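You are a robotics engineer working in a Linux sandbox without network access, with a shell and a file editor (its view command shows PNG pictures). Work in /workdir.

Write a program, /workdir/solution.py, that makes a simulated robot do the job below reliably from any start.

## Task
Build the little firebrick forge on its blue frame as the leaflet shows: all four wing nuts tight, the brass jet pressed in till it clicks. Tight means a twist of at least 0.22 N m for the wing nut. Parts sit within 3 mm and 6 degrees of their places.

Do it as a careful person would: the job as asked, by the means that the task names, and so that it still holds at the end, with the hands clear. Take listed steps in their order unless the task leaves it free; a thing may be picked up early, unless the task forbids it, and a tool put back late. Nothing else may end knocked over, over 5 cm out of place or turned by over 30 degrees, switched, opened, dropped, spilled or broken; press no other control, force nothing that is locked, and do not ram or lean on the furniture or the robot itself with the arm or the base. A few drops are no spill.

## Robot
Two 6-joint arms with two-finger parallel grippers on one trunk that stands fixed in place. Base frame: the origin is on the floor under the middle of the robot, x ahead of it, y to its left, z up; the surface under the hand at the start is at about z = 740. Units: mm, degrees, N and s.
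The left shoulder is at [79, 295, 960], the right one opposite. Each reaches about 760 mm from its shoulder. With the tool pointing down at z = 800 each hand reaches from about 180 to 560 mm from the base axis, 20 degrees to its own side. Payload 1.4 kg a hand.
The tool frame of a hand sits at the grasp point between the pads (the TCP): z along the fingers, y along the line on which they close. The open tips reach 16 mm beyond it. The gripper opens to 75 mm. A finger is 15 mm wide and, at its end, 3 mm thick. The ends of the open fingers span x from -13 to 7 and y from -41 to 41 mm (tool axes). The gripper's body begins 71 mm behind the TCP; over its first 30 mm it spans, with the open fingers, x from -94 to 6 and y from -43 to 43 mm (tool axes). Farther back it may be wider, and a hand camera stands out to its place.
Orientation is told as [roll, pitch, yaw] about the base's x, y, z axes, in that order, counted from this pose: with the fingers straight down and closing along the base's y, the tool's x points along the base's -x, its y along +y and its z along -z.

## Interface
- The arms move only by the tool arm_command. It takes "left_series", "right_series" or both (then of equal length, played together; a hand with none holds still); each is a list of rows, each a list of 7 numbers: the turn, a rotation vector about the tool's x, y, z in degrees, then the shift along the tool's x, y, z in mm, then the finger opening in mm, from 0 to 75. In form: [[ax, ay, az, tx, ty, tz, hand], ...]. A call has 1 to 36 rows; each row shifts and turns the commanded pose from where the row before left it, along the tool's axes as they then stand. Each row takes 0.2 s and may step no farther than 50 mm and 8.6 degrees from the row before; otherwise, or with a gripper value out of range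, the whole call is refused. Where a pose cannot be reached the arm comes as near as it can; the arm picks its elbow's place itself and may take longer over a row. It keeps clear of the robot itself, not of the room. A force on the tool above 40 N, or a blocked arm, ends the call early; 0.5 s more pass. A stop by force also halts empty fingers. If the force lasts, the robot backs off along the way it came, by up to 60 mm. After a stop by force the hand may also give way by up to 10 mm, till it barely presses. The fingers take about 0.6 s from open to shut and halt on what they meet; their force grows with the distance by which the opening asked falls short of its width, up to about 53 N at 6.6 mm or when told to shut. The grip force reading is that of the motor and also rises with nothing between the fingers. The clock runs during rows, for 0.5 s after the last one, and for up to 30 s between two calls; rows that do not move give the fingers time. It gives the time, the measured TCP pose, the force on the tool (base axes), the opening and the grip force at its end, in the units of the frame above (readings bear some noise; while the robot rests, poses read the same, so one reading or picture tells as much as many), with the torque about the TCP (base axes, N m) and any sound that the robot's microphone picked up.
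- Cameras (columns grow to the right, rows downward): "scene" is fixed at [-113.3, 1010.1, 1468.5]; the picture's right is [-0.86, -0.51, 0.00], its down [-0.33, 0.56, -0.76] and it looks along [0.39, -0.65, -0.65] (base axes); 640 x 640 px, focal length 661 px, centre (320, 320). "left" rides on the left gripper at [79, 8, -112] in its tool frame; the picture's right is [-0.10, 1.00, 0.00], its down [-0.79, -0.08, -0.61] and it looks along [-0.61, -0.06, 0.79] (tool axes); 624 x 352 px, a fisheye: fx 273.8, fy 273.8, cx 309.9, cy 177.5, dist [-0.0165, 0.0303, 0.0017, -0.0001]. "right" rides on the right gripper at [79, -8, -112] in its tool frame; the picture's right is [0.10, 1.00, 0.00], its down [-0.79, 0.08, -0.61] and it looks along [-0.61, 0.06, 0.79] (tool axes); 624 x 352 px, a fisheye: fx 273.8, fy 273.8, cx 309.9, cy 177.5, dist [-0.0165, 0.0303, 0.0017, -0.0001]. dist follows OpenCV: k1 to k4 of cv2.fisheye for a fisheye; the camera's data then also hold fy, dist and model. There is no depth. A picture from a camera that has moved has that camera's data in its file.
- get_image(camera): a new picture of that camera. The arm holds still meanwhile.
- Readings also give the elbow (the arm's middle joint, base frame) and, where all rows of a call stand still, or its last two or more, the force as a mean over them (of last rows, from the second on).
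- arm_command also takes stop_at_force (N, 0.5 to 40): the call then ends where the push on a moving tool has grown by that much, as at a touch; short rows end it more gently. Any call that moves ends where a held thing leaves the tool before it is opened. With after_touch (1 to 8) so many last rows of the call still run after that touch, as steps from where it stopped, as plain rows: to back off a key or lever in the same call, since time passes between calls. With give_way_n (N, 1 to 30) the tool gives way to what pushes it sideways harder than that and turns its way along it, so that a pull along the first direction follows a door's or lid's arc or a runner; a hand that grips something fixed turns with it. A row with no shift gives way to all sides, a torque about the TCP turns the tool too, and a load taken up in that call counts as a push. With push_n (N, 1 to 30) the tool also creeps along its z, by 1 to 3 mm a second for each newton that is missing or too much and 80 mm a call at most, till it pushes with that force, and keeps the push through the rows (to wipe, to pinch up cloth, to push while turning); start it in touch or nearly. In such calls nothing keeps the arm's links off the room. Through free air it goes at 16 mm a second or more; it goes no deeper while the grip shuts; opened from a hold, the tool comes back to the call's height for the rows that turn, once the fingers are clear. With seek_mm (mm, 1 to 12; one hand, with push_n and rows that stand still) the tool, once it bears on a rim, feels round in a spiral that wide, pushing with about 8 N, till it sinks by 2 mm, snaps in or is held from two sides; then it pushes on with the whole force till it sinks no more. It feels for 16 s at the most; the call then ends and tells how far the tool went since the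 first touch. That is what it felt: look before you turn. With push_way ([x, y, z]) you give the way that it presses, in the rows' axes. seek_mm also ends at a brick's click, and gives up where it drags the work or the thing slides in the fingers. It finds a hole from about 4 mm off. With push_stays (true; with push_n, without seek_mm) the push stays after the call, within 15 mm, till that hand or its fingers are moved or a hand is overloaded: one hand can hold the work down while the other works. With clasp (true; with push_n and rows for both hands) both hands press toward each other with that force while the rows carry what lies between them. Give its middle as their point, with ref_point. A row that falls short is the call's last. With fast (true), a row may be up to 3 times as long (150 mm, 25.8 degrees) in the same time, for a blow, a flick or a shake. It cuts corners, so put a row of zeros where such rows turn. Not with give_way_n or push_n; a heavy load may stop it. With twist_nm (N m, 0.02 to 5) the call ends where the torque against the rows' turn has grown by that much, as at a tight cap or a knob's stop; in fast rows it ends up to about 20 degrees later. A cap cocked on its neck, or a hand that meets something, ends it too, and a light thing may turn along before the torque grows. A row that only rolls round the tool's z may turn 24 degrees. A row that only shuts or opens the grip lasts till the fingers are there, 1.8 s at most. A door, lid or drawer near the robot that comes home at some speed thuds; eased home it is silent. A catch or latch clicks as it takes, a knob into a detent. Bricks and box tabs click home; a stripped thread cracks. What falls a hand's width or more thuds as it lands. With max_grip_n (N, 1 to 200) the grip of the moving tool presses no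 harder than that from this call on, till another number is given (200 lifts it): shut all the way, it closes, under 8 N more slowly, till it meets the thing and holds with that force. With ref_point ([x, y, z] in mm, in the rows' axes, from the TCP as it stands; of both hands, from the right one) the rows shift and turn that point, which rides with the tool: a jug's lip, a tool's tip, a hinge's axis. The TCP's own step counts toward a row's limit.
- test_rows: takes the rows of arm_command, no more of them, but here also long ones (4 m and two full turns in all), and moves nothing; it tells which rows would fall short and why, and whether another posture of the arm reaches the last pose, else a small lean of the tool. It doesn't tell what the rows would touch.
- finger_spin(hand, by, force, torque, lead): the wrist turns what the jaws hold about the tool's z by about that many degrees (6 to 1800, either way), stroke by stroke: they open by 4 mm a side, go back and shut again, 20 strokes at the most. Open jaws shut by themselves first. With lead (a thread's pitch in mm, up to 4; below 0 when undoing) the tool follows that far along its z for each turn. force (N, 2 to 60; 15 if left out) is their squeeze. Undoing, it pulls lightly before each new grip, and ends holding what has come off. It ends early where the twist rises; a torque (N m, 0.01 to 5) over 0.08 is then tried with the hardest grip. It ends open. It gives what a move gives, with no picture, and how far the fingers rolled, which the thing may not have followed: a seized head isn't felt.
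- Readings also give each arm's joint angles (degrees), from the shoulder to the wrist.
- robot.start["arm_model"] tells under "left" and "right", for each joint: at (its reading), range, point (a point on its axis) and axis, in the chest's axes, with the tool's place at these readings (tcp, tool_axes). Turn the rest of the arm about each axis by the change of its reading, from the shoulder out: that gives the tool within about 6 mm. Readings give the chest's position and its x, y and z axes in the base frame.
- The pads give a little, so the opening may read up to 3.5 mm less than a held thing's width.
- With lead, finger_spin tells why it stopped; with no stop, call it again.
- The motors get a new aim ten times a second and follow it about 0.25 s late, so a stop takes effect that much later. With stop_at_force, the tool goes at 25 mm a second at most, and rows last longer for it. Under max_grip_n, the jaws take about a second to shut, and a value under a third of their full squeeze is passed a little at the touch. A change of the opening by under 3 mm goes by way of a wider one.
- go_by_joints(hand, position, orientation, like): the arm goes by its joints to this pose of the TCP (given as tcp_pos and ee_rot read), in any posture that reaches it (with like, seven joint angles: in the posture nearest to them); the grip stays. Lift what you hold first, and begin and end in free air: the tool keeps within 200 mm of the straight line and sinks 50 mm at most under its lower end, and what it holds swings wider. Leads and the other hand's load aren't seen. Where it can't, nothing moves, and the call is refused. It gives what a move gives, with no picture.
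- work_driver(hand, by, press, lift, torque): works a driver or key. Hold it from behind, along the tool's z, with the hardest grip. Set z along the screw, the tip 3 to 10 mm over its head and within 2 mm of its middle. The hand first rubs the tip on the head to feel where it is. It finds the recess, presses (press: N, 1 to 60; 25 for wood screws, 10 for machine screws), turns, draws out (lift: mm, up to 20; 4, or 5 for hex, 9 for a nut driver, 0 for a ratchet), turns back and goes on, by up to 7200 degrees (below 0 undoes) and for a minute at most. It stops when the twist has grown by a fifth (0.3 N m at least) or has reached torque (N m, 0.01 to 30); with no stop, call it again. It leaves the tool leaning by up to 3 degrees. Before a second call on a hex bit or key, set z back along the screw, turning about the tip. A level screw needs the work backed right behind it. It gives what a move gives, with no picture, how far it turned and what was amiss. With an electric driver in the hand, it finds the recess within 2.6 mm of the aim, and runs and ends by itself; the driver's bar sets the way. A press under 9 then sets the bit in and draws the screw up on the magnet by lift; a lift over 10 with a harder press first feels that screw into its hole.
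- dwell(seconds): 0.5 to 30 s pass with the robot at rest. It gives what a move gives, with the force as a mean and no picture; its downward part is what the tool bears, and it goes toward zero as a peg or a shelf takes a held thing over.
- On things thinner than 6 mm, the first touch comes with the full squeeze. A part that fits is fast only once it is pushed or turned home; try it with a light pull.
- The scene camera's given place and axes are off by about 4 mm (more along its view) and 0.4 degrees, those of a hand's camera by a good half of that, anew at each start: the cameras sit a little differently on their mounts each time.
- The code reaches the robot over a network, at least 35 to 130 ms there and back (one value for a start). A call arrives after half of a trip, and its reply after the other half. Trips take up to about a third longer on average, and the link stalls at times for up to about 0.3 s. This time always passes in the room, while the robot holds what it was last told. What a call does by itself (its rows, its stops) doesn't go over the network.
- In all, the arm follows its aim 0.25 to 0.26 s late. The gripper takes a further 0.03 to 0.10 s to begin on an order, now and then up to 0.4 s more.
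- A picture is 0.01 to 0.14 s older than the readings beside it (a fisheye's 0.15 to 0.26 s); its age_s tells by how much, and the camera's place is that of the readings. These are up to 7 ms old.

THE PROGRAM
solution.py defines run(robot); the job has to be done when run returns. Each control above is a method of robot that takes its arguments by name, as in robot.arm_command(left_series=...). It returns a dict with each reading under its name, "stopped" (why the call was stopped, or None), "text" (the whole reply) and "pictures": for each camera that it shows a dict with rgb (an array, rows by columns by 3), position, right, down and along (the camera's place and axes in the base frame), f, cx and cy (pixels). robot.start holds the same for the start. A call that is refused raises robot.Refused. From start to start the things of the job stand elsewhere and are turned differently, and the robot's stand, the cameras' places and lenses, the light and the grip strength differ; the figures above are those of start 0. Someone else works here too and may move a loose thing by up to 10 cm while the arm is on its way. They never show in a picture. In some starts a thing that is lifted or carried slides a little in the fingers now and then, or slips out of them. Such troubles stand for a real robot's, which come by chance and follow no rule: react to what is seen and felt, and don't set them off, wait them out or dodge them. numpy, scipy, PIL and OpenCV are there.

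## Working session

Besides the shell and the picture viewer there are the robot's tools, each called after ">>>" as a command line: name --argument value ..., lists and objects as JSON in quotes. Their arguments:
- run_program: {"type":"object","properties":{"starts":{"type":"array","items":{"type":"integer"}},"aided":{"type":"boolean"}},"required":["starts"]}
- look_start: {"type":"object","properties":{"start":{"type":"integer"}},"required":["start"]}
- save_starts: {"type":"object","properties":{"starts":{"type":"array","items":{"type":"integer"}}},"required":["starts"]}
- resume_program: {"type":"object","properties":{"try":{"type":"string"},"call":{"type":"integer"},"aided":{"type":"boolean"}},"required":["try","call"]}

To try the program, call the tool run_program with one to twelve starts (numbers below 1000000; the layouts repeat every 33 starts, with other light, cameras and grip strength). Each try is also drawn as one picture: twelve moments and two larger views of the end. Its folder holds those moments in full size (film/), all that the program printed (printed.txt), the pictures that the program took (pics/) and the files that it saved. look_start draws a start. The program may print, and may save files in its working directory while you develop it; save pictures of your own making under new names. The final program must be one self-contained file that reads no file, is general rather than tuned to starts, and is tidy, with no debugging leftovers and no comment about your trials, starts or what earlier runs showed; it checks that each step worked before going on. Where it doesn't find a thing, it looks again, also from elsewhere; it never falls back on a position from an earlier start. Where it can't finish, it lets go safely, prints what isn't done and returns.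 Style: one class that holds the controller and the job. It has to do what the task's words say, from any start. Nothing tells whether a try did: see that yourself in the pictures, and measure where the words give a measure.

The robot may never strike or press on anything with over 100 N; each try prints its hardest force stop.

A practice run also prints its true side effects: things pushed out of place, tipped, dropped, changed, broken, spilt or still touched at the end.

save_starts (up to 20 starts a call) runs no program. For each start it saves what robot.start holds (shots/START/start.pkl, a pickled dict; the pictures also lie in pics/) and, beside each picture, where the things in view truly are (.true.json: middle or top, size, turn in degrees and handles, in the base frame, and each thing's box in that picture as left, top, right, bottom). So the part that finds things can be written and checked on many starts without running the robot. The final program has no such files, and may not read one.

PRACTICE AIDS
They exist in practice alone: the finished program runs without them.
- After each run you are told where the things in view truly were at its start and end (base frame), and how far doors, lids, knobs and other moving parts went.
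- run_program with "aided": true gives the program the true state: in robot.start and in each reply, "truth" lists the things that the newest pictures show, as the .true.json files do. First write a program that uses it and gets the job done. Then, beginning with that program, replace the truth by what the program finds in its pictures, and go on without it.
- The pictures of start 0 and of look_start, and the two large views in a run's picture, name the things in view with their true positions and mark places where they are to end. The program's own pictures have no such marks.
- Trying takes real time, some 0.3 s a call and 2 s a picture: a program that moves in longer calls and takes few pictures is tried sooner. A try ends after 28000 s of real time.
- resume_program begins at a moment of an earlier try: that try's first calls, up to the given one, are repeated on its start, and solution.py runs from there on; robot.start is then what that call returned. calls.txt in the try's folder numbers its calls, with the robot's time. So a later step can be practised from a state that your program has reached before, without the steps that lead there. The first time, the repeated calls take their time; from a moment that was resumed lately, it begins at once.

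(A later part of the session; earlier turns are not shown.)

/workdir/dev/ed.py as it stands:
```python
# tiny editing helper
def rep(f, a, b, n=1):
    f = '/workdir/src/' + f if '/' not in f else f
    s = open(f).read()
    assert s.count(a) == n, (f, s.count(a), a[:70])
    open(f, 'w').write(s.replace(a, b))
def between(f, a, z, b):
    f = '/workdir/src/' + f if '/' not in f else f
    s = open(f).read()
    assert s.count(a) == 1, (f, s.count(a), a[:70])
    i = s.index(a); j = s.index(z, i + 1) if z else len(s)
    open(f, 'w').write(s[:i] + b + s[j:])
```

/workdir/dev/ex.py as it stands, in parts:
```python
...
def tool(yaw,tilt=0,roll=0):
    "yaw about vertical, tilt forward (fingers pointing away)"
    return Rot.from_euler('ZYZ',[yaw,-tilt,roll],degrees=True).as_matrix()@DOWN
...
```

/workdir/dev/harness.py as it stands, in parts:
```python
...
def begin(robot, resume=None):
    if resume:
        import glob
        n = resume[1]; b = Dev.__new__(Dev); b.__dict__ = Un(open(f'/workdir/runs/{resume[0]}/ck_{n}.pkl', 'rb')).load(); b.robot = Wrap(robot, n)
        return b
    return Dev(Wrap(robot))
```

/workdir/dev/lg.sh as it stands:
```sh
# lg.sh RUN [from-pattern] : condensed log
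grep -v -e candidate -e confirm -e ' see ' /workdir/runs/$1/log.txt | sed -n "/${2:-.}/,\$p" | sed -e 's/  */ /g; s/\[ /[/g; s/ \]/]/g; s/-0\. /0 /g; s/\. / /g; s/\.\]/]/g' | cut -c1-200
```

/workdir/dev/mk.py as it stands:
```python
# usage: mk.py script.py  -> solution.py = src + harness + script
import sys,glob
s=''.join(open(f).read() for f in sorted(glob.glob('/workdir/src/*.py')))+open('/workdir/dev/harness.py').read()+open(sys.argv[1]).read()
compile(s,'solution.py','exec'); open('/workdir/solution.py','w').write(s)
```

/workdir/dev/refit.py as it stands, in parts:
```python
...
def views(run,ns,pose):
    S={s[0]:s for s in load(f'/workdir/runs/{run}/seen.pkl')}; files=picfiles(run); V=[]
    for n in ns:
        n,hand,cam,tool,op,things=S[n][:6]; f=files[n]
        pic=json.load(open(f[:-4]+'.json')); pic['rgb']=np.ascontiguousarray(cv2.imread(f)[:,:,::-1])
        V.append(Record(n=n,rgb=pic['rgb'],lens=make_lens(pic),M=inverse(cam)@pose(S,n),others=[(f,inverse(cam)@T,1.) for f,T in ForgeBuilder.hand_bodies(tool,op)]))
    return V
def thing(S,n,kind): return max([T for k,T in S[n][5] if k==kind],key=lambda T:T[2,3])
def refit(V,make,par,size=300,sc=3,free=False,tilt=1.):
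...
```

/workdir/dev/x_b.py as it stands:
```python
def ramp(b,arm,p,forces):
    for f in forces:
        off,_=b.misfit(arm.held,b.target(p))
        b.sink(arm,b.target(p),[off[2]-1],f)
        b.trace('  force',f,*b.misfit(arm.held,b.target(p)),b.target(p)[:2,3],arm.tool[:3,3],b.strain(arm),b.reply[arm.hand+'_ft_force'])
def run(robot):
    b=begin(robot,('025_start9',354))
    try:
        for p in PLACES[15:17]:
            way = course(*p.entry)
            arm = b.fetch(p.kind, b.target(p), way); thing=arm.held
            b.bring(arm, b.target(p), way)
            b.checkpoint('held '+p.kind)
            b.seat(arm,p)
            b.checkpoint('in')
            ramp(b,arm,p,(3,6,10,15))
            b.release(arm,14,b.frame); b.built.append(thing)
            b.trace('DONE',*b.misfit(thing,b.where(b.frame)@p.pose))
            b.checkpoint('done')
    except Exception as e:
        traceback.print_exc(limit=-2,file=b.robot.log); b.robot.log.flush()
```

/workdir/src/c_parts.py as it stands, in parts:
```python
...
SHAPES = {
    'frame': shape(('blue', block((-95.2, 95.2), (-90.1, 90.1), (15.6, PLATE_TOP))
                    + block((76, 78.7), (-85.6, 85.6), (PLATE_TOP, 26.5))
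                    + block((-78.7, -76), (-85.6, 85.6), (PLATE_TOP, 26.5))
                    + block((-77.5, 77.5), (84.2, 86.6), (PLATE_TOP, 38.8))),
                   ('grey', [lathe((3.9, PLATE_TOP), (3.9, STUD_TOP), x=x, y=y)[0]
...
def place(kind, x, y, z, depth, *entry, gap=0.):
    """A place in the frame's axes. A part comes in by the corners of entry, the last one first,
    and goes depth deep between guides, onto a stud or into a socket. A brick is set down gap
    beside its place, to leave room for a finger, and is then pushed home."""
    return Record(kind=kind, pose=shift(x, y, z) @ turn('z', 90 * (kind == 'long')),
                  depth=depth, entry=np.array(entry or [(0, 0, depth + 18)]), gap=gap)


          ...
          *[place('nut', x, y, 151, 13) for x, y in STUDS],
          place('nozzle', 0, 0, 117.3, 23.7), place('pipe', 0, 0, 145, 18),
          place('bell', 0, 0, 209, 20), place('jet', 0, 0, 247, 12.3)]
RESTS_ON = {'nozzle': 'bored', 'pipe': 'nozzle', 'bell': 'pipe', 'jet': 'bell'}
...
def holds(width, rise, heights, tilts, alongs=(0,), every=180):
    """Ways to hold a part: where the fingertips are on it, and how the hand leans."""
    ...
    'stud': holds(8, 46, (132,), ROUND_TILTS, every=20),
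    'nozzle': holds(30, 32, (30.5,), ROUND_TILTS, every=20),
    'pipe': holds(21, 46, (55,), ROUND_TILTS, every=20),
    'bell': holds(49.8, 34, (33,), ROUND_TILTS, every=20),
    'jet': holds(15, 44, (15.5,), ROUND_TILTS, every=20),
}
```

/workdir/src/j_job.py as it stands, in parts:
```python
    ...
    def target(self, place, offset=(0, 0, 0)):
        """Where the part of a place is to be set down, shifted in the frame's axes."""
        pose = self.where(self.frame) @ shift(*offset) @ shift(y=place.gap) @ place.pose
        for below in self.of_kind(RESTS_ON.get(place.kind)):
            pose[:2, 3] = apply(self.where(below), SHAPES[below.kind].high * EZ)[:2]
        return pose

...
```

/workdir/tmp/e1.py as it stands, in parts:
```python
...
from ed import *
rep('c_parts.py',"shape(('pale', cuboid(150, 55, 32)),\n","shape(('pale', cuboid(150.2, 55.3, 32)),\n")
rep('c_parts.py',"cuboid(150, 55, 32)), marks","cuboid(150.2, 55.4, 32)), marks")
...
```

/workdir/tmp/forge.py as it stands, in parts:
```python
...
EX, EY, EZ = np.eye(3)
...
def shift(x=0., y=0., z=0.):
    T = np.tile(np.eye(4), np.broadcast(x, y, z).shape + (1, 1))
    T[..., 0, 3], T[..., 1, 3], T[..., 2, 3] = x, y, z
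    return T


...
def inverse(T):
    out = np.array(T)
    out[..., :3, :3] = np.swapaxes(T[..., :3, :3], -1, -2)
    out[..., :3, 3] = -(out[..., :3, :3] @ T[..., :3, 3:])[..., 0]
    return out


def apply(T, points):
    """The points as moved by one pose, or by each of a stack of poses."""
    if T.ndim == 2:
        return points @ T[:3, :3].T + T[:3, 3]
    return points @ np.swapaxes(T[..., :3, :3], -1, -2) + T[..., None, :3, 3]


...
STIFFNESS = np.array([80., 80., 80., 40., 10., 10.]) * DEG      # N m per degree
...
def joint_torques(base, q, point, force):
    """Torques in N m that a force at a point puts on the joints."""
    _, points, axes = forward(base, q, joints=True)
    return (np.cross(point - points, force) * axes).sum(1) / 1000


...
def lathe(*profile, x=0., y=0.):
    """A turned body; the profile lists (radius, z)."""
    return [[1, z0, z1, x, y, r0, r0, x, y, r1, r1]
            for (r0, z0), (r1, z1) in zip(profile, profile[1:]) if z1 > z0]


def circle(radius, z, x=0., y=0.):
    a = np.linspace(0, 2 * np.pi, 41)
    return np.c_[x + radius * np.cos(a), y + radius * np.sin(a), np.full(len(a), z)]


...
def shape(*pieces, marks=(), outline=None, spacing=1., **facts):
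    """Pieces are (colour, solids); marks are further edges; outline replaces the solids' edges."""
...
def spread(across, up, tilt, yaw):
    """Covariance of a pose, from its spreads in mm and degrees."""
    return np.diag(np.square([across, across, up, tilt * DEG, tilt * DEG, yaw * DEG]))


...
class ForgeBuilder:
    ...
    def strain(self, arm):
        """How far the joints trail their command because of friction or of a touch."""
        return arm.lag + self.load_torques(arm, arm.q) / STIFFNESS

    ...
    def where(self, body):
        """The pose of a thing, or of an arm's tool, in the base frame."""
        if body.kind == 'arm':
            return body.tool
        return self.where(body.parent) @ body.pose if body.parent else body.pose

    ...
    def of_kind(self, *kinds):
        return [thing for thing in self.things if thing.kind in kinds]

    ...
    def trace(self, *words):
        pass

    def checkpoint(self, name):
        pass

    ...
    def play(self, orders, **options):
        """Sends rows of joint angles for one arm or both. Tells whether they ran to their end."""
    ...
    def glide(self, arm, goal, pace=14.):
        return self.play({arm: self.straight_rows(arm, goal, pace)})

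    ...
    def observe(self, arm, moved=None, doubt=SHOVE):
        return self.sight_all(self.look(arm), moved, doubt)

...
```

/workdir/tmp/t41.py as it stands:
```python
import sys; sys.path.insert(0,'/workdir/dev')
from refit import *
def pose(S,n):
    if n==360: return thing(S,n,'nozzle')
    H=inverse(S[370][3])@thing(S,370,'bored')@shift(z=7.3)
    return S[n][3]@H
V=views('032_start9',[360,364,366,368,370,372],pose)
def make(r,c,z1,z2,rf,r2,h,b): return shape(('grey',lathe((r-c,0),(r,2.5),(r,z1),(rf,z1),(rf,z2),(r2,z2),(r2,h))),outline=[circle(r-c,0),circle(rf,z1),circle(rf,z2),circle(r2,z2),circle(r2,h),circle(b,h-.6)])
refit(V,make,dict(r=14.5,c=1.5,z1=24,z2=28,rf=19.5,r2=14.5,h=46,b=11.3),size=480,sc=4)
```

View /workdir/tmp/m.png

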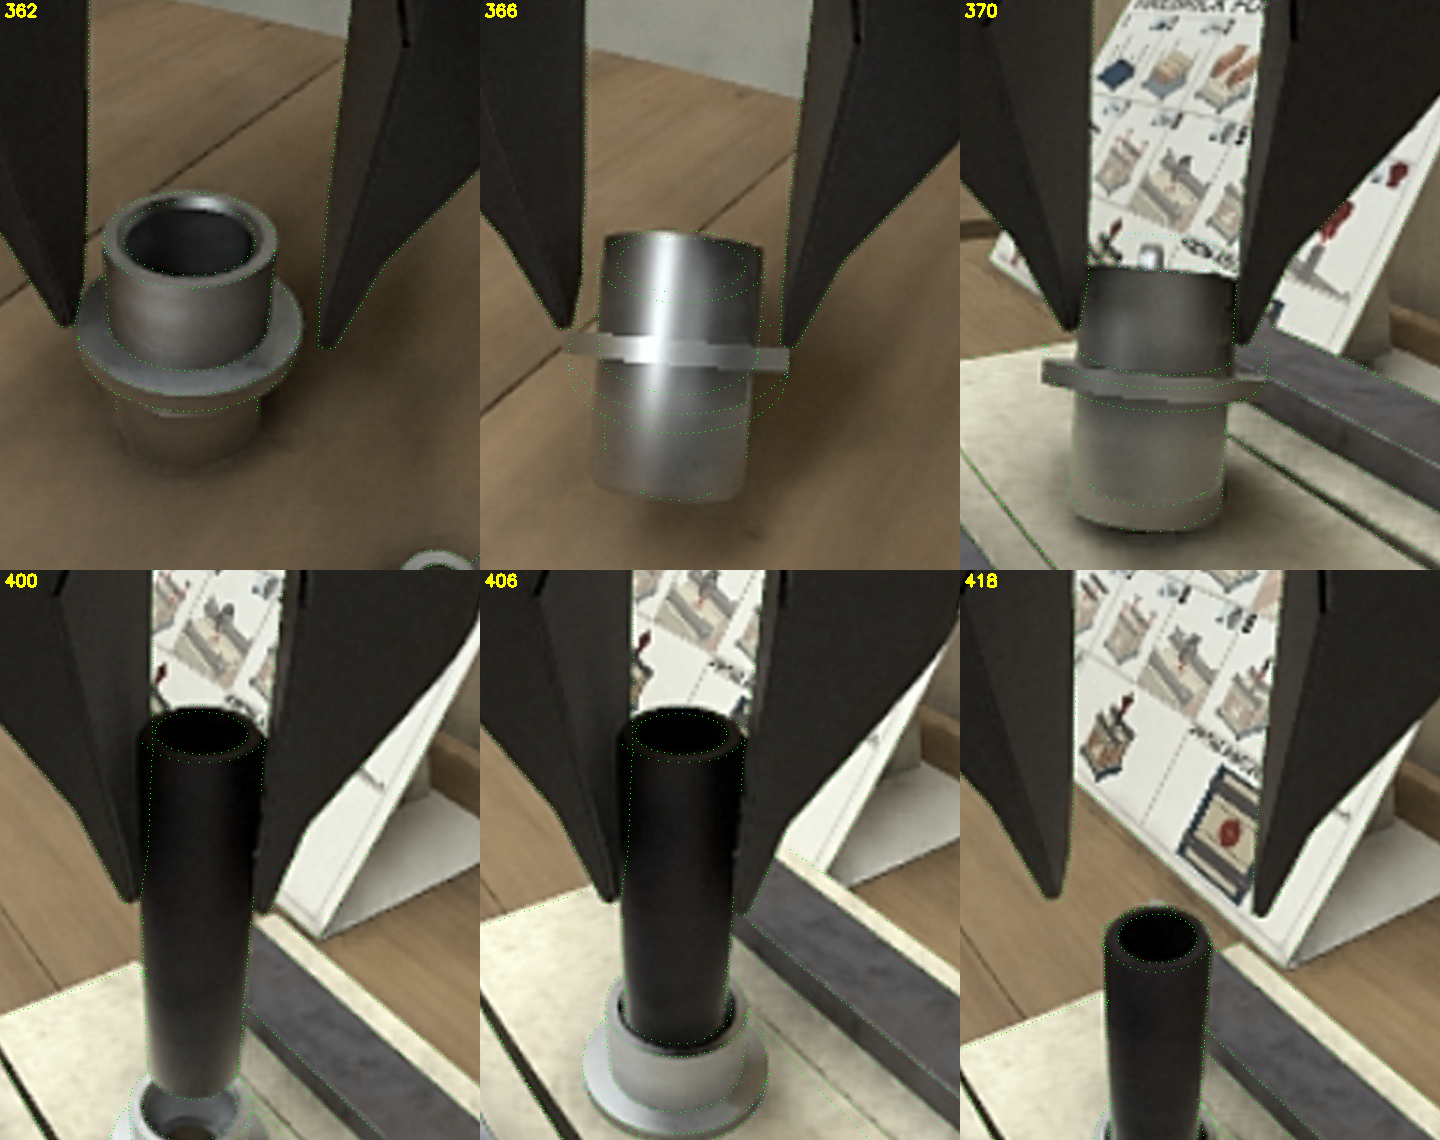

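```bash
cd /workdir; grep ' see ' runs/033_start9/log.txt | cut -c1-150; grep ' see ' runs/032_start9/log.txt | head -6| cut -c1-150
python - <<'E'
import sys; sys.path.insert(0,'dev')
from ed import *
rep('c_parts.py',"holds(30, 32, (30.5,)","holds(30, 32, (33.5,)")
rep('c_parts.py',"place('pipe', 0, 0, 145, 18)","place('pipe', 0, 0, 143, 20)")
rep('c_parts.py',"place('bell', 0, 0, 209, 20)","place('bell', 0, 0, 210, 18)")
rep('/workdir/dev/x_b.py',"('025_start9',354)","('033_start9',418)")
rep('/workdir/dev/x_b.py',"PLACES[15:17]","PLACES[17:19]")
rep('/workdir/dev/x_b.py',"(3,6,10,15)","(3,6,10) if p.kind=='bell' else (3,5,7,9,11,13,15,18,21)")
E
python dev/mk.py dev/x_b.py
```

```text
[357 516]   see nozzle 273 0.82 0.84
[362 521]   see nozzle 267 0.80 0.74
[366 525]   see nozzle 279 0.47 0.63
[368 530]   see frame 49 0.78 0.53 ~ nozzle 285 0.50 0.74
[370 534]   see frame 44 0.72 0.63 nozzle 245 0.54 0.81
[372 536]   see frame 48 0.77 0.57 nozzle 227 0.57 0.70
[374 539]   see frame 70 0.73 0.69 nozzle 223 0.58 0.73
[376 542]   see frame 81 0.71 0.65 nozzle 210 0.57 0.75
[378 544]   see frame 86 0.74 0.70 nozzle 208 0.62 0.78
[380 546]   see frame 85 0.75 0.61 nozzle 211 0.58 0.76
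[382 548]   see frame 81 0.71 0.66 long! 35 0.30 0.81 nozzle 196 0.55 0.80
[384 551]   see ~ frame 82 0.69 0.70 nozzle 174 0.76 0.81
[388 556]   see frame 139 0.72 0.74 nozzle 252 0.85 0.88
[390 559]   see frame 201 0.83 0.73 ~ pipe 200 0.78 0.55
[392 562]   see frame 204 0.86 0.77 pipe 241 0.80 0.65
[397 566]   see frame 200 0.85 0.74 pipe 159 0.78 0.56
[400 572]   see frame 26 0.73 0.85 pipe 157 0.77 0.63
[402 575]   see frame 28 0.77 0.68 pipe 134 0.78 0.72
[404 578]   see frame 32 0.81 0.67 pipe 123 0.82 0.80
[406 580]   see frame 34 0.75 0.57 pipe 109 0.79 0.83
[408 582]   see frame 33 0.78 0.59 pipe 111 0.81 0.86
[410 584]   see frame 36 0.79 0.61 pipe 110 0.82 0.85
[412 585]   see frame 36 0.81 0.63 pipe 111 0.82 0.83
[414 587]   see frame 34 0.79 0.64 pipe 117 0.82 0.83
[418 592]   see frame 24 0.83 0.96 pipe 170 0.85 0.78
[357 516]   see nozzle 265 0.63 0.75
[360 519]   see nozzle 258 0.59 0.66
[364 523]   see nozzle 239 0.59 0.67
[366 528]   see frame 44 0.76 0.68 ~ nozzle 234 0.68 0.71
[368 531]   see frame 71 0.79 0.64 nozzle 203 0.78 0.83
[370 534]   see frame 74 0.75 0.63 nozzle 202 0.67 0.87
```

>>> resume_program --try "033_start9" --call 418

```text
start 9: the program ran to its end; ended at 626 s after 28 calls; force stops 0; side effects: none; picture: runs/034_start9/film.png
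truly, at the start (base frame, mm): forge frame middle [451.0, 1.0, 822.0], turned -79.0 degrees; flat firebrick middle [291.0, 186.0, 756.0], turned -3.0 degrees; flat firebrick middle [490.0, 171.0, 756.0], turned -2.0 degrees; flat firebrick middle [301.0, 264.0, 756.0], turned 2.0 degrees; flat firebrick middle [504.0, 285.0, 756.0], turned 0.0 degrees; flat firebrick middle [300.0, 412.0, 756.0], turned 169.0 degrees; bored firebrick middle [476.0, 367.0, 756.0], turned 9.0 degrees; long firebrick middle [470.0, -145.0, 768.0], turned -91.0 degrees; clamp bar middle [233.0, -34.0, 745.0], turned -88.0 degrees; long firebrick middle [504.0, -231.0, 768.0], turned -87.0 degrees; clamp bar middle [298.0, 41.0, 745.0], turned -86.0 degrees; short firebrick middle [653.0, -301.0, 768.0], turned -179.0 degrees; burner nozzle middle [264.0, -398.0, 763.0], turned -7.0 degrees; burner pipe middle [324.0, -298.0, 796.0], turned -111.0 degrees; air bell middle [468.0, -413.0, 765.0], turned 94.0 degrees; wing nut middle [308.0, -142.0, 749.0], turned 107.0 degrees
truly, at the end (base frame, mm): forge frame middle [415.0, 1.0, 822.0], turned -89.0 degrees; flat firebrick middle [359.0, 2.0, 865.0], turned -91.0 degrees; flat firebrick middle [359.0, 2.0, 776.0], turned -90.0 degrees; flat firebrick middle [414.0, 2.0, 776.0], turned -90.0 degrees; flat firebrick middle [470.0, 3.0, 776.0], turned -90.0 degrees; flat firebrick middle [473.0, 0.0, 865.0], turned 90.0 degrees; bored firebrick middle [417.0, 5.0, 865.0], turned -90.0 degrees; long firebrick middle [414.0, -54.0, 820.0], turned -90.0 degrees; clamp bar middle [470.0, 1.0, 886.0], turned -90.0 degrees; long firebrick middle [414.0, 57.0, 820.0], turned -89.0 degrees; clamp bar middle [360.0, 0.0, 886.0], turned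 -90.0 degrees; burner nozzle middle [418.0, 6.0, 880.0], turned 94.0 degrees; burner pipe middle [417.0, 6.0, 925.0], turned -61.0 degrees; air bell middle [417.0, 6.0, 975.0], turned 165.0 degrees; wing nut middle [489.0, -337.0, 749.0], turned 137.0 degrees; wing nut middle [639.0, -84.0, 749.0], turned 37.0 degrees
```

```bash
cd /workdir; cut -c1-170 runs/034_start9/log.txt; grep -n get_image runs/034_start9/calls.txt | tail -12 | cut -c1-30 | tr '\n' ' '
```

```text
[418 0] FETCH bell 24.81 [6, 6]
[418 0] PICK bell right [ 464.7 -411.4  790.6] tilt 28 [ 0.  -0.  35.6] [-14.4  29.1 117.3   3.7  -5.   -4.6]
[420 597]   see bell 324 0.84 0.99
[421 598]   settle 1 [ 0.6 -0.2 -1.3] -0.41
[423 600]   see bell 331 0.82 1.00
[425 602]   settle 2 [0.4 1.2 0.5] 0.11
[426 603]   grip 49.60
[428 605]   see bell 294 0.81 1.00
[428 605]   inhand [0.5 0.1 0.6] [-0.1 -0.   0.1]
[428 605] BRING [419.3   8.9 949.9] 12.59 [41.2 26.2 70.1 53.8  3.1  8.4]
[430 609]   see frame 17 0.87 0.96 bell 296 0.80 1.00
[430 609]   inhand [-0.2 -0.   0.1] [-0.1  0.   0.1]
[430 609] CHECKPOINT held bell
[432 612]   see frame 14 0.84 0.96 ~ bell 296 0.79 1.00
[432 612]   inhand [-0.2  0.   0.1] [-0.   0.  -0.1]
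[432 612]   peck [0. 0.] -> [-1.5 -2.4 18. ] [ 0.7  0.1 -0. ] [-0.1  0.5  0.5  0.3  0.4 -0.1]
[434 615]   see frame 26 0.80 0.89 bell 296 0.80 1.00
[434 615]   inhand [-0.1  0.   0.1] [-0.   0.  -0.1]
[434 615]   peck [0.7 1.6] -> [ 1.7 -3.9  4.7] [-1.3 -1.1 -0. ] [-0.2 -0.6 -0.2 -0.2  0.2  0.1]
[436 617]   see frame 30 0.82 0.94 bell 297 0.81 1.00
[436 617]   inhand [-0.1  0.   0.1] [-0.  0. -0.]
[436 617]   sunk [-0.7 -0.3  0.3] [ 0.2  0.2 -0. ] [-0.1  0.9  0.4  0.4  0.2  0.1]
[436 617] CHECKPOINT in
[438 618]   see frame 28 0.86 0.95 bell 297 0.80 1.00
[438 618]   inhand [-0.1  0.   0.1] [0. 0. 0.]
[438 618]   force 3 [-0.3 -0.6  0.2] [-0.   0.1 -0. ] [419.7   7.9] [415.    2.6 999.1] [-0.1  1.5  0.3  0.7  0.1  0.1] [-0.7, -1.2, 1.8]
[440 620]   see frame 28 0.85 0.94 bell 295 0.81 1.00
[440 620]   inhand [-0.1  0.   0.1] [-0. -0.  0.]
[440 620]   force 6 [-0.3 -0.4  0.3] [ 0.1  0.2 -0. ] [419.5   7.8] [415.1   2.5 999. ] [-0.   2.2  1.3  0.8 -0.   0. ] [-0.4, -0.6, 5.7]
[442 622]   see frame 27 0.77 0.93 bell 295 0.80 0.99
[442 622]   inhand [-0.1  0.   0.1] [0.  0.  0.1]
[442 622]   force 10 [-0.5 -0.2  0.2] [ 0.1  0.1 -0. ] [419.4   7.8] [415.1   2.8 998.9] [ 0.   3.5  2.1  1.5  0.1 -0.1] [0.4, 0.5, 12.3]
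[446 626]   see frame 17 0.85 0.98 bell 323 0.85 0.99
[446 626] DONE [-4.1  2.8  1.1] [-0.1 -0.1  0. ]
[446 626] CHECKPOINT done
[446 626] FETCH jet -inf [0, 0]
Traceback (most recent call last):
  File "solution.py", line 1967, in run
    arm = b.fetch(p.kind, b.target(p), way); thing=arm.held
  File "solution.py", line 1743, in fetch
    raise Setback(f'no way to bring a {kind} to its place')
<run_path>.Setback: no way to bring a jet to its place
418:418 592.2 s get_image 420:420 597.0 s get_image 423:423 599.9 s get_image 428:428 605.0 s get_image 430:430 609.4 s get_image 432:432 612.2 s get_image 434:434 614.9 s get_image 436:436 616.8 s get_image 438:438 618.4 s get_image 440:440 620.0 s get_image 442:442 621.8 s get_image 446:446 626.1 s get_image 
```

```bash
cd /workdir; CROP=230,110,400,330 python dev/ov.py 034_start9 3 3 -420 430 434 -442 446 -446
```

```text
(no output)
```

View /workdir/tmp/m.png

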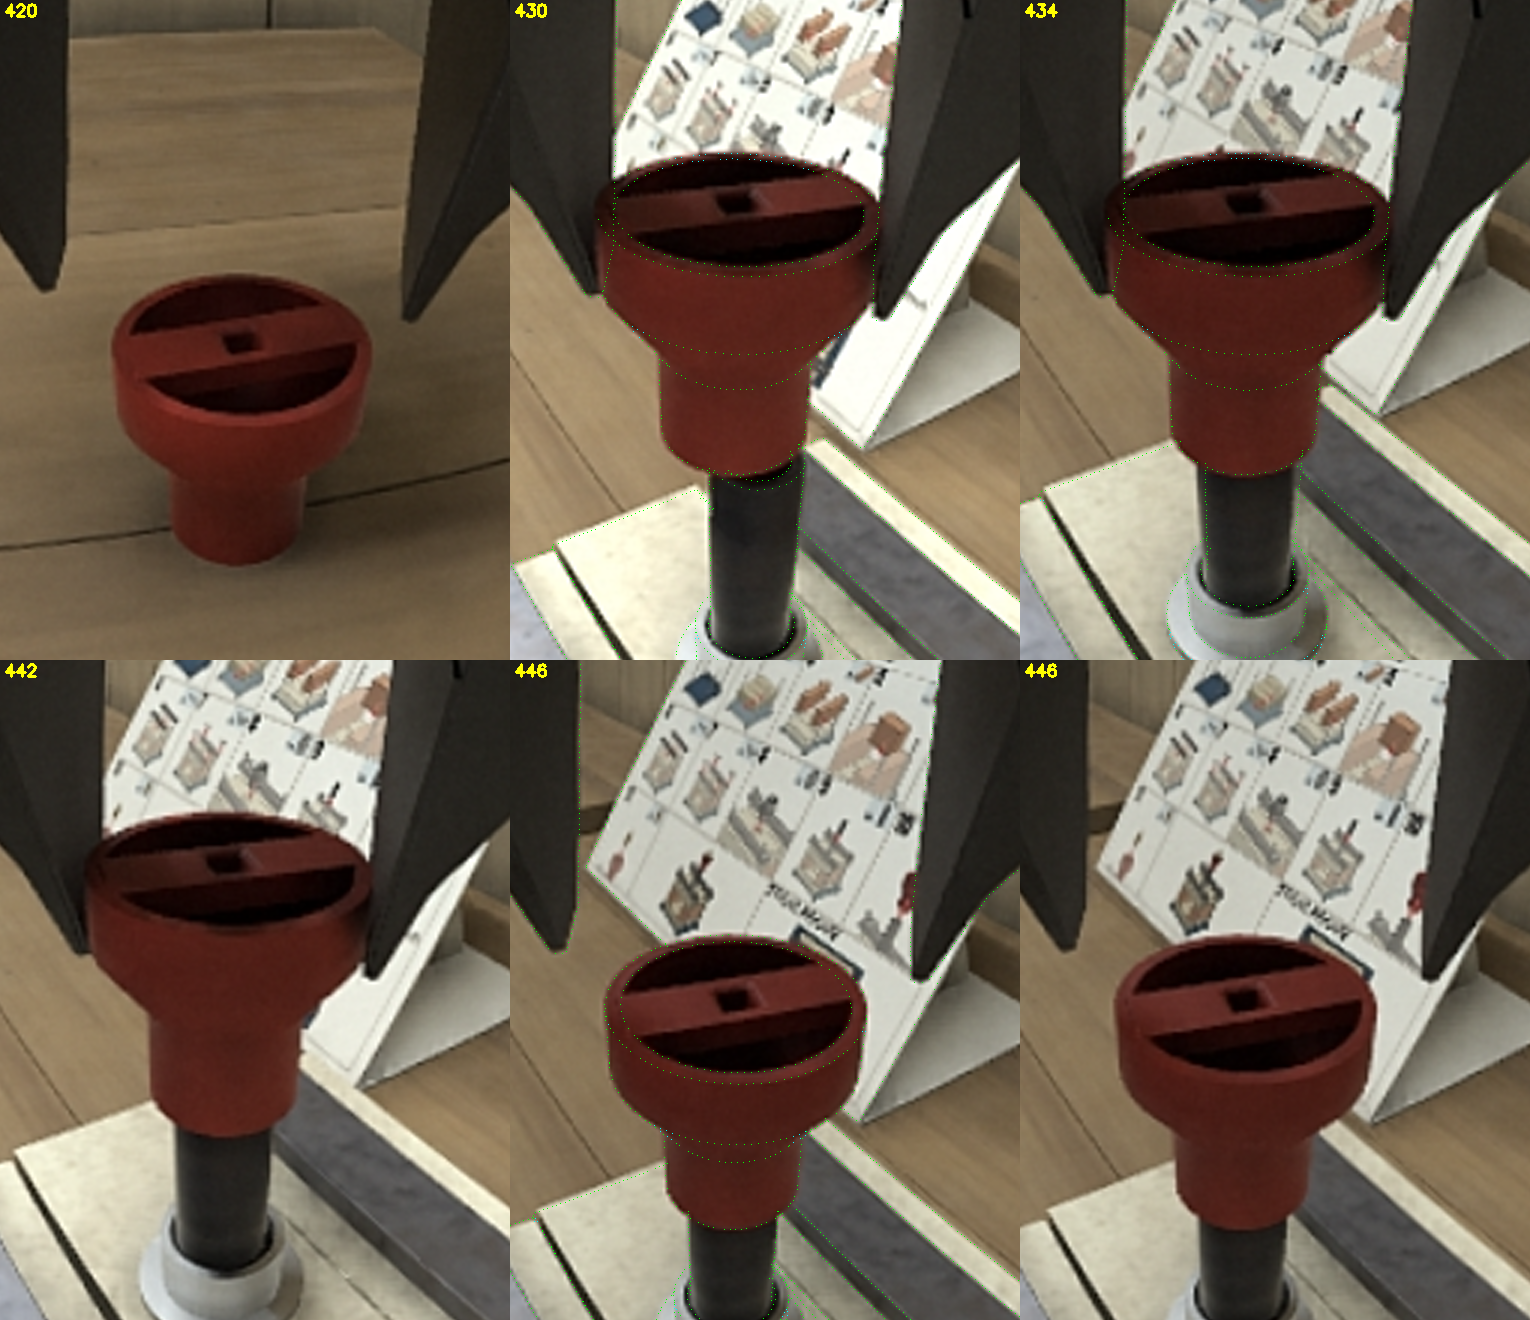

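```bash
cd /workdir
python - <<'E'
import sys; sys.path.insert(0,'dev')
from ed import *
rep('c_parts.py',"holds(15, 44, (15.5,)","holds(15, 44, (16.5,)")
rep('j_job.py',"pose[:2, 3] = apply(self.where(below), SHAPES[below.kind].high * EZ)[:2]","pose[:3, 3] = apply(self.where(below), SHAPES[below.kind].high * EZ) - place.depth * EZ")
rep('/workdir/dev/x_b.py',"('033_start9',418)","('034_start9',446)")
rep('/workdir/dev/x_b.py',"PLACES[17:19]","PLACES[18:19]")
E
python dev/mk.py dev/x_b.py
```

```text
(no output)
```

>>> resume_program --try "034_start9" --call 446

```text
start 9: the program ran to its end; ended at 718 s after 73 calls; force stops 0; side effects: none; picture: runs/035_start9/film.png
truly, at the start (base frame, mm): forge frame middle [451.0, 1.0, 822.0], turned -79.0 degrees; flat firebrick middle [291.0, 186.0, 756.0], turned -3.0 degrees; flat firebrick middle [490.0, 171.0, 756.0], turned -2.0 degrees; flat firebrick middle [301.0, 264.0, 756.0], turned 2.0 degrees; flat firebrick middle [504.0, 285.0, 756.0], turned 0.0 degrees; flat firebrick middle [300.0, 412.0, 756.0], turned 169.0 degrees; bored firebrick middle [476.0, 367.0, 756.0], turned 9.0 degrees; long firebrick middle [470.0, -145.0, 768.0], turned -91.0 degrees; clamp bar middle [233.0, -34.0, 745.0], turned -88.0 degrees; long firebrick middle [504.0, -231.0, 768.0], turned -87.0 degrees; clamp bar middle [298.0, 41.0, 745.0], turned -86.0 degrees; short firebrick middle [653.0, -301.0, 768.0], turned -179.0 degrees; burner nozzle middle [264.0, -398.0, 763.0], turned -7.0 degrees; burner pipe middle [324.0, -298.0, 796.0], turned -111.0 degrees; air bell middle [468.0, -413.0, 765.0], turned 94.0 degrees; wing nut middle [308.0, -142.0, 749.0], turned 107.0 degrees
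truly, at the end (base frame, mm): forge frame middle [415.0, 1.0, 822.0], turned -89.0 degrees; flat firebrick middle [359.0, 2.0, 865.0], turned -91.0 degrees; flat firebrick middle [359.0, 2.0, 776.0], turned -90.0 degrees; flat firebrick middle [414.0, 2.0, 776.0], turned -90.0 degrees; flat firebrick middle [470.0, 3.0, 776.0], turned -90.0 degrees; flat firebrick middle [473.0, 0.0, 865.0], turned 90.0 degrees; bored firebrick middle [418.0, 5.0, 865.0], turned -90.0 degrees; long firebrick middle [415.0, -54.0, 820.0], turned -90.0 degrees; clamp bar middle [470.0, 1.0, 886.0], turned -90.0 degrees; long firebrick middle [414.0, 57.0, 820.0], turned -89.0 degrees; clamp bar middle [360.0, 0.0, 886.0], turned -89.0 degrees; burner nozzle middle [418.0, 6.0, 880.0], turned 94.0 degrees; burner pipe middle [418.0, 7.0, 925.0], turned -61.0 degrees; air bell middle [417.0, 7.0, 975.0], turned 166.0 degrees; wing nut middle [489.0, -337.0, 749.0], turned 137.0 degrees; wing nut middle [639.0, -84.0, 749.0], turned 37.0 degrees
```

```bash
cd /workdir; sh dev/lg.sh 035_start9 | grep -v inhand; grep ' see ' runs/035_start9/log.txt | grep -o 'jet.*' | tr '\n' ' '
```

```text
[446 0] FETCH jet 18.76 [6, 6]
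[446 0] PICK jet right [323.5 -343.8 774] tilt 28 [0 0 19.1] [-17.5 14.4 143 14.2 24.8 76.4]
[450 632] settle 2 [2.6 -0.2 1.2] 0.06
[454 636] settle 2 [0.6 -1.6 0.3] -0.24
[455 637] grip 14.40
[457 639] BRING [418.4 7.2 988.9] 6.03 [41.6 25.7 65.9 57.3 2 9.2]
[459 643] CHECKPOINT held jet
[461 646] peck [0 0] -> [-0.3 0.3 11.8] [0.5 1.1 0] [0.1 0.2 0.5 0.2 -0.1 -0]
[463 649] peck [0 0] -> [1.5 -0.4 12.2] [0.3 0.6 -0] [0.2 0.3 0.4 0 0.1 -0]
[465 652] peck [-0.8 -0.2] -> [0.7 0.4 12.1] [0.5 0.5 0] [0.2 0.3 0.2 0.2 0.1 -0.2]
[467 654] peck [-0.9 0.1] -> [0.6 0.4 12.1] [0.3 0.5 0] [0.2 0.4 0.2 0.2 0 -0.2]
[469 657] peck [-2 -0.4] -> [-0.6 0 11.9] [0.4 0.3 -0] [0.1 0.3 0.3 0.2 0 -0.3]
[471 660] peck [-0.8 -0.7] -> [-0.6 -0.2 12.1] [0.5 0.3 0] [0 0.2 0.5 0.2 0.2 -0.1]
[473 662] peck [-0.9 0.3] -> [-0.8 0.2 12.1] [0.6 0.6 -0] [0.1 0.5 -0.1 0.6 0.1 -0.1]
[475 665] peck [-0.7 -0.8] -> [-0.1 -0.9 12.2] [0.4 0.4 -0] [0.1 0.3 0.3 0.2 0.1 -0.1]
[477 668] peck [0.3 0.3] -> [-0.7 -0.1 12.1] [0.4 0.5 -0] [0 0.2 0.5 0.2 0.1 0]
[479 670] peck [-0.5 0.5] -> [-0.7 0 12.2] [0.3 0.3 -0] [0.1 0.3 0.3 0.3 0 -0]
[481 673] peck [0.7 -0.5] -> [-0.2 -0.8 12.3] [0.6 0.6 0] [0 0.4 0.2 0.5 0.2 -0]
[483 676] peck [0.9 1.3] -> [0 0.2 12.1] [0.3 0.5 -0] [0 0.4 0.2 0.3 0.1 0.1]
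[485 678] peck [-0.1 0.3] -> [-0.2 0.6 12.2] [0.5 0.7 0] [0.2 0.5 -0.1 0.6 0 -0.1]
[487 681] peck [1.4 -0.1] -> [1.1 -0.7 12.6] [0.6 0.5 -0] [-0.1 0.5 0 0.4 0.1 0.1]
[489 684] peck [-0.3 1.3] -> [0.1 0.6 12.4] [0.5 0.5 0] [0.1 0.7 -0.3 0.5 0.1 -0.1]
[491 687] peck [-0.2 -0.5] -> [0 0.2 12.2] [0.4 0.4 -0] [0.1 0.2 0.5 0.3 0.1 -0.1]
[493 690] peck [0.7 0.6] -> [-0.1 0.3 12.2] [0.4 0.5 -0] [0 0.4 0.2 0.5 0.1 0]
[495 692] peck [-0.8 0.1] -> [-0.1 -0.2 5.4] [-0.5 -0.3 -0] [0.1 -0.3 0 0.3 0 -0.2]
[497 694] sunk [-3.4 1.6 -0.8] [0.3 1 0] [0.1 0.5 0.6 1 -0.4 -0.1]
[497 694] CHECKPOINT in
[498 696] arm_command {'heard': 'snap'}
[499 696] force 3 [-2.7 1.8 -0.7] [0.3 0.5 -0] [418.3 7.3] [416.7 6.2 1020.5] [0.2 1.1 0.5 1.3 -0.3 0.2] [-4.2, -4.2, -1.8]
[500 697] arm_command {'heard': 'pop'}
[501 697] force 5 [-2.9 1.7 -0.8] [0.7 1.1 -0] [418 8.8] [416 7.5 1020.3] [-0.2 1.6 1 1.9 -0.1 0.1] [-3.0, -3.7, 2.0]
[502 699] arm_command {'heard': 'pop'}
[503 699] force 7 [-4.1 3.1 -1.7] [-0.7 -0.9 -0] [418.6 9.3] [417.6 8.8 1019.6] [0.1 2.7 1.3 2.1 -0.3 0.1] [-6.2, -4.5, 3.8]
[504 701] arm_command {'heard': 'snap'}
[505 701] force 9 [-4.6 1.9 -1.8] [0.5 0.6 -0] [418.5 9.3] [415 7.5 1019.8] [-0.2 2.3 2 1.9 0.3 -0.1] [-3.3, -2.7, 6.0]
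[507 704] force 11 [-4.7 3.1 -2.1] [0.7 0.5 0] [418.5 9.2] [415.5 6.8 1019.8] [-0.1 3.1 3 2.7 0.2 0] [2.2, 2.8, 12.3]
[509 706] force 13 [-4.7 3.5 -2.6] [0.6 1 -0] [418.5 9.1] [415.5 5.8 1019.6] [0 3.8 3 3.5 -0.1 -0.3] [-2.7, -3.2, 10.0]
[511 708] force 15 [-5 3.6 -2.6] [0.9 0.9 0] [418.6 9.1] [415.2 5.6 1019.7] [-0.1 4.8 3 4.1 -0.2 -0.1] [1.0, 0.7, 16.1]
[513 710] force 18 [-5.7 4.3 -3] [0.9 0.9 -0] [418.6 9.1] [415.5 5.8 1019.6] [-0.1 5.5 4.1 4.3 0.2 -0.2] [-1.6, -2.1, 18.0]
[515 713] force 21 [-5.8 4.9 -3.1] [0.9 1.2 -0] [418.6 9] [415.7 5.1 1019.7] [0.1 6.3 4.9 5 -0.3 -0.3] [-0.6, 0.1, 21.0]
[519 718] DONE [-11.2 8.5 -1.5] [2.9 1.2 -0]
[519 718] CHECKPOINT done
jet 145 0.82 0.97 jet 161 0.78 0.88 jet 114 0.81 0.78 jet 114 0.79 0.77 jet 113 0.76 0.60 jet 114 0.77 0.62 jet 113 0.76 0.60 jet 113 0.79 0.59 jet 113 0.76 0.62 jet 113 0.74 0.58 jet 113 0.75 0.57 jet 113 0.79 0.61 jet 113 0.77 0.58 jet 114 0.75 0.56 jet 114 0.73 0.59 jet 114 0.76 0.57 jet 114 0.76 0.58 jet 114 0.78 0.63 jet 114 0.78 0.58 jet 114 0.78 0.60 jet 114 0.77 0.59 jet 94 0.76 0.60 jet 76 0.72 0.64 jet 89 0.75 0.60 jet 76 0.71 0.59 jet 73 0.74 0.59 jet 74 0.79 0.64 jet 73 0.79 0.61 jet 74 0.76 0.61 jet 73 0.81 0.65 jet 74 0.77 0.61 jet 73 0.77 0.60 jet 99 0.76 0.93 
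```

```bash
cd /workdir; CROP=270,140,370,260 python dev/ov.py 035_start9 3 5 452 457 459 461 -493 495 497 -499 -501 -503 -505 515 -515 519 -519
```

```text
(no output)
```

View /workdir/tmp/m.png

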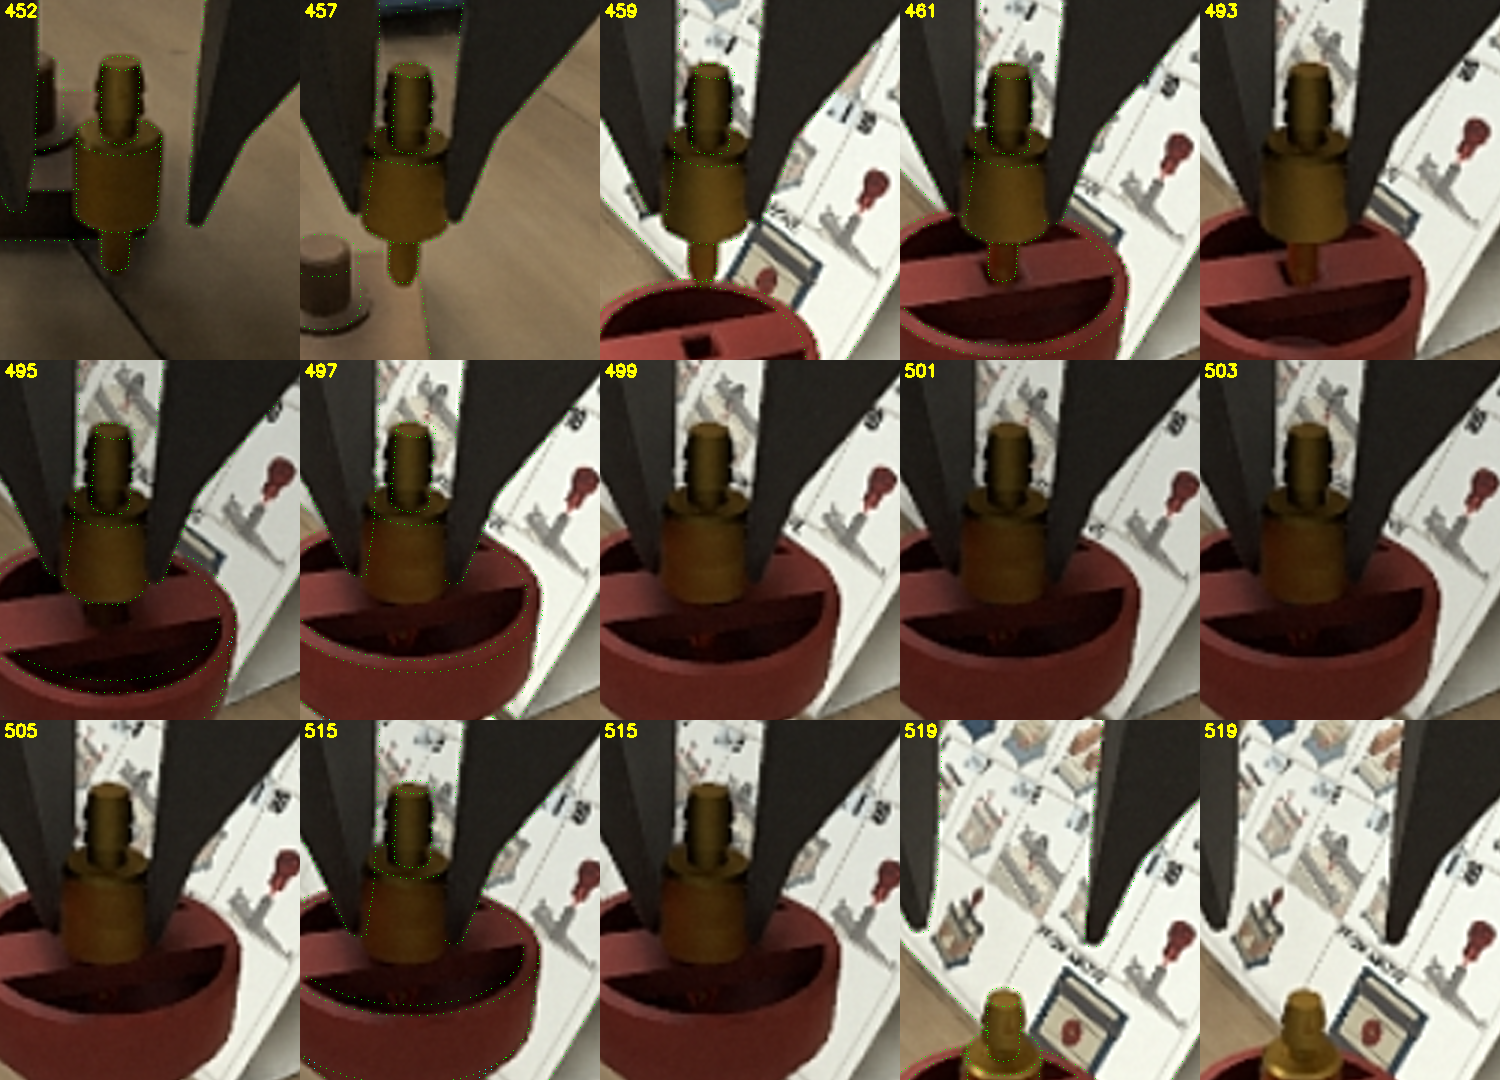

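```bash
cd /workdir
cat > tmp/t42.py <<'E'
import sys; sys.path.insert(0,'/workdir/dev')
from refit import *
def pose(S,n):
    if n<455: return thing(S,n,'jet')
    return S[n][3]@inverse(S[457][3])@thing(S,457,'jet')
V=views('035_start9',[448,452,457,459,461,493],pose)
def make(r0,c,z1,z2,r,rb,rt,h): return shape(('grey',lathe((r0-c,0),(r0,2),(r0,z1),(r,z1),(r,z2),(3.6,z2),(rb,z2+4),(rb,h-5),(rt,h))),outline=[circle(r0-c,0),circle(r,z1),circle(r,z2),circle(3.6,z2),circle(rt,h)],spacing=.7)
refit(V,make,dict(r0=3,c=.8,z1=13,z2=29,r=7.5,rb=4.2,rt=3.3,h=43),size=480,sc=5)
E
python tmp/t42.py
cat > dev/x_b.py <<'E'
def run(robot):
    b=begin(robot,('035_start9',497)); arm=b.arms[1]
    try:
        per=joint_torques(arm.base,arm.q,b.where(arm.held)[:3,3],-EZ)/STIFFNESS; q0=arm.q+arm.lag
        for f in (.5,1,1.5,2,2.5,3,4,5,6,8,10,6,3,0,-2):
            b.play({arm:[q0+f*per]})
            b.trace('f',f,arm.tool[:3,3],b.strain(arm), [l for l in b.reply['text'].split('\n') if 'heard' in l or 'ound' in l])
        b.checkpoint('pressed')
        b.glide(arm,shift(z=8)@arm.tool,5.); b.observe(arm,b.of_kind('bell')[0],spread(3,5,2,0))
        b.trace('lifted',b.where(b.of_kind('bell')[0])[:3,3],b.where(arm.held)[:3,3])
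    except Exception as e:
        traceback.print_exc(limit=-2,file=b.robot.log); b.robot.log.flush()
E
python dev/mk.py dev/x_b.py
```

```text
r0=3.00 c=1.40 z1=11.80 z2=29.60 r=6.90 rb=4.20 rt=3.30 h=43.00 0.325
r0=3.00 c=2.60 z1=11.80 z2=29.60 r=6.90 rb=4.50 rt=3.30 h=43.00 0.333
r0=3.00 c=3.05 z1=11.80 z2=29.60 r=6.90 rb=4.35 rt=3.30 h=43.00 0.348
448 along 2.1 [ 0.65 -0.22 -0.  ]; 452 along 0.6 [ 0.36 -0.17 -0.  ]; 457 along -0.0 [ 0.21 -0.01 -0.  ]; 459 along -0.0 [ 0.08  0.01 -0.  ]; 461 along -0.3 [ 0.15 -0.01 -0.  ]; 493 along -0.5 [ 0.31 -0.1  -0.  ]; 
```

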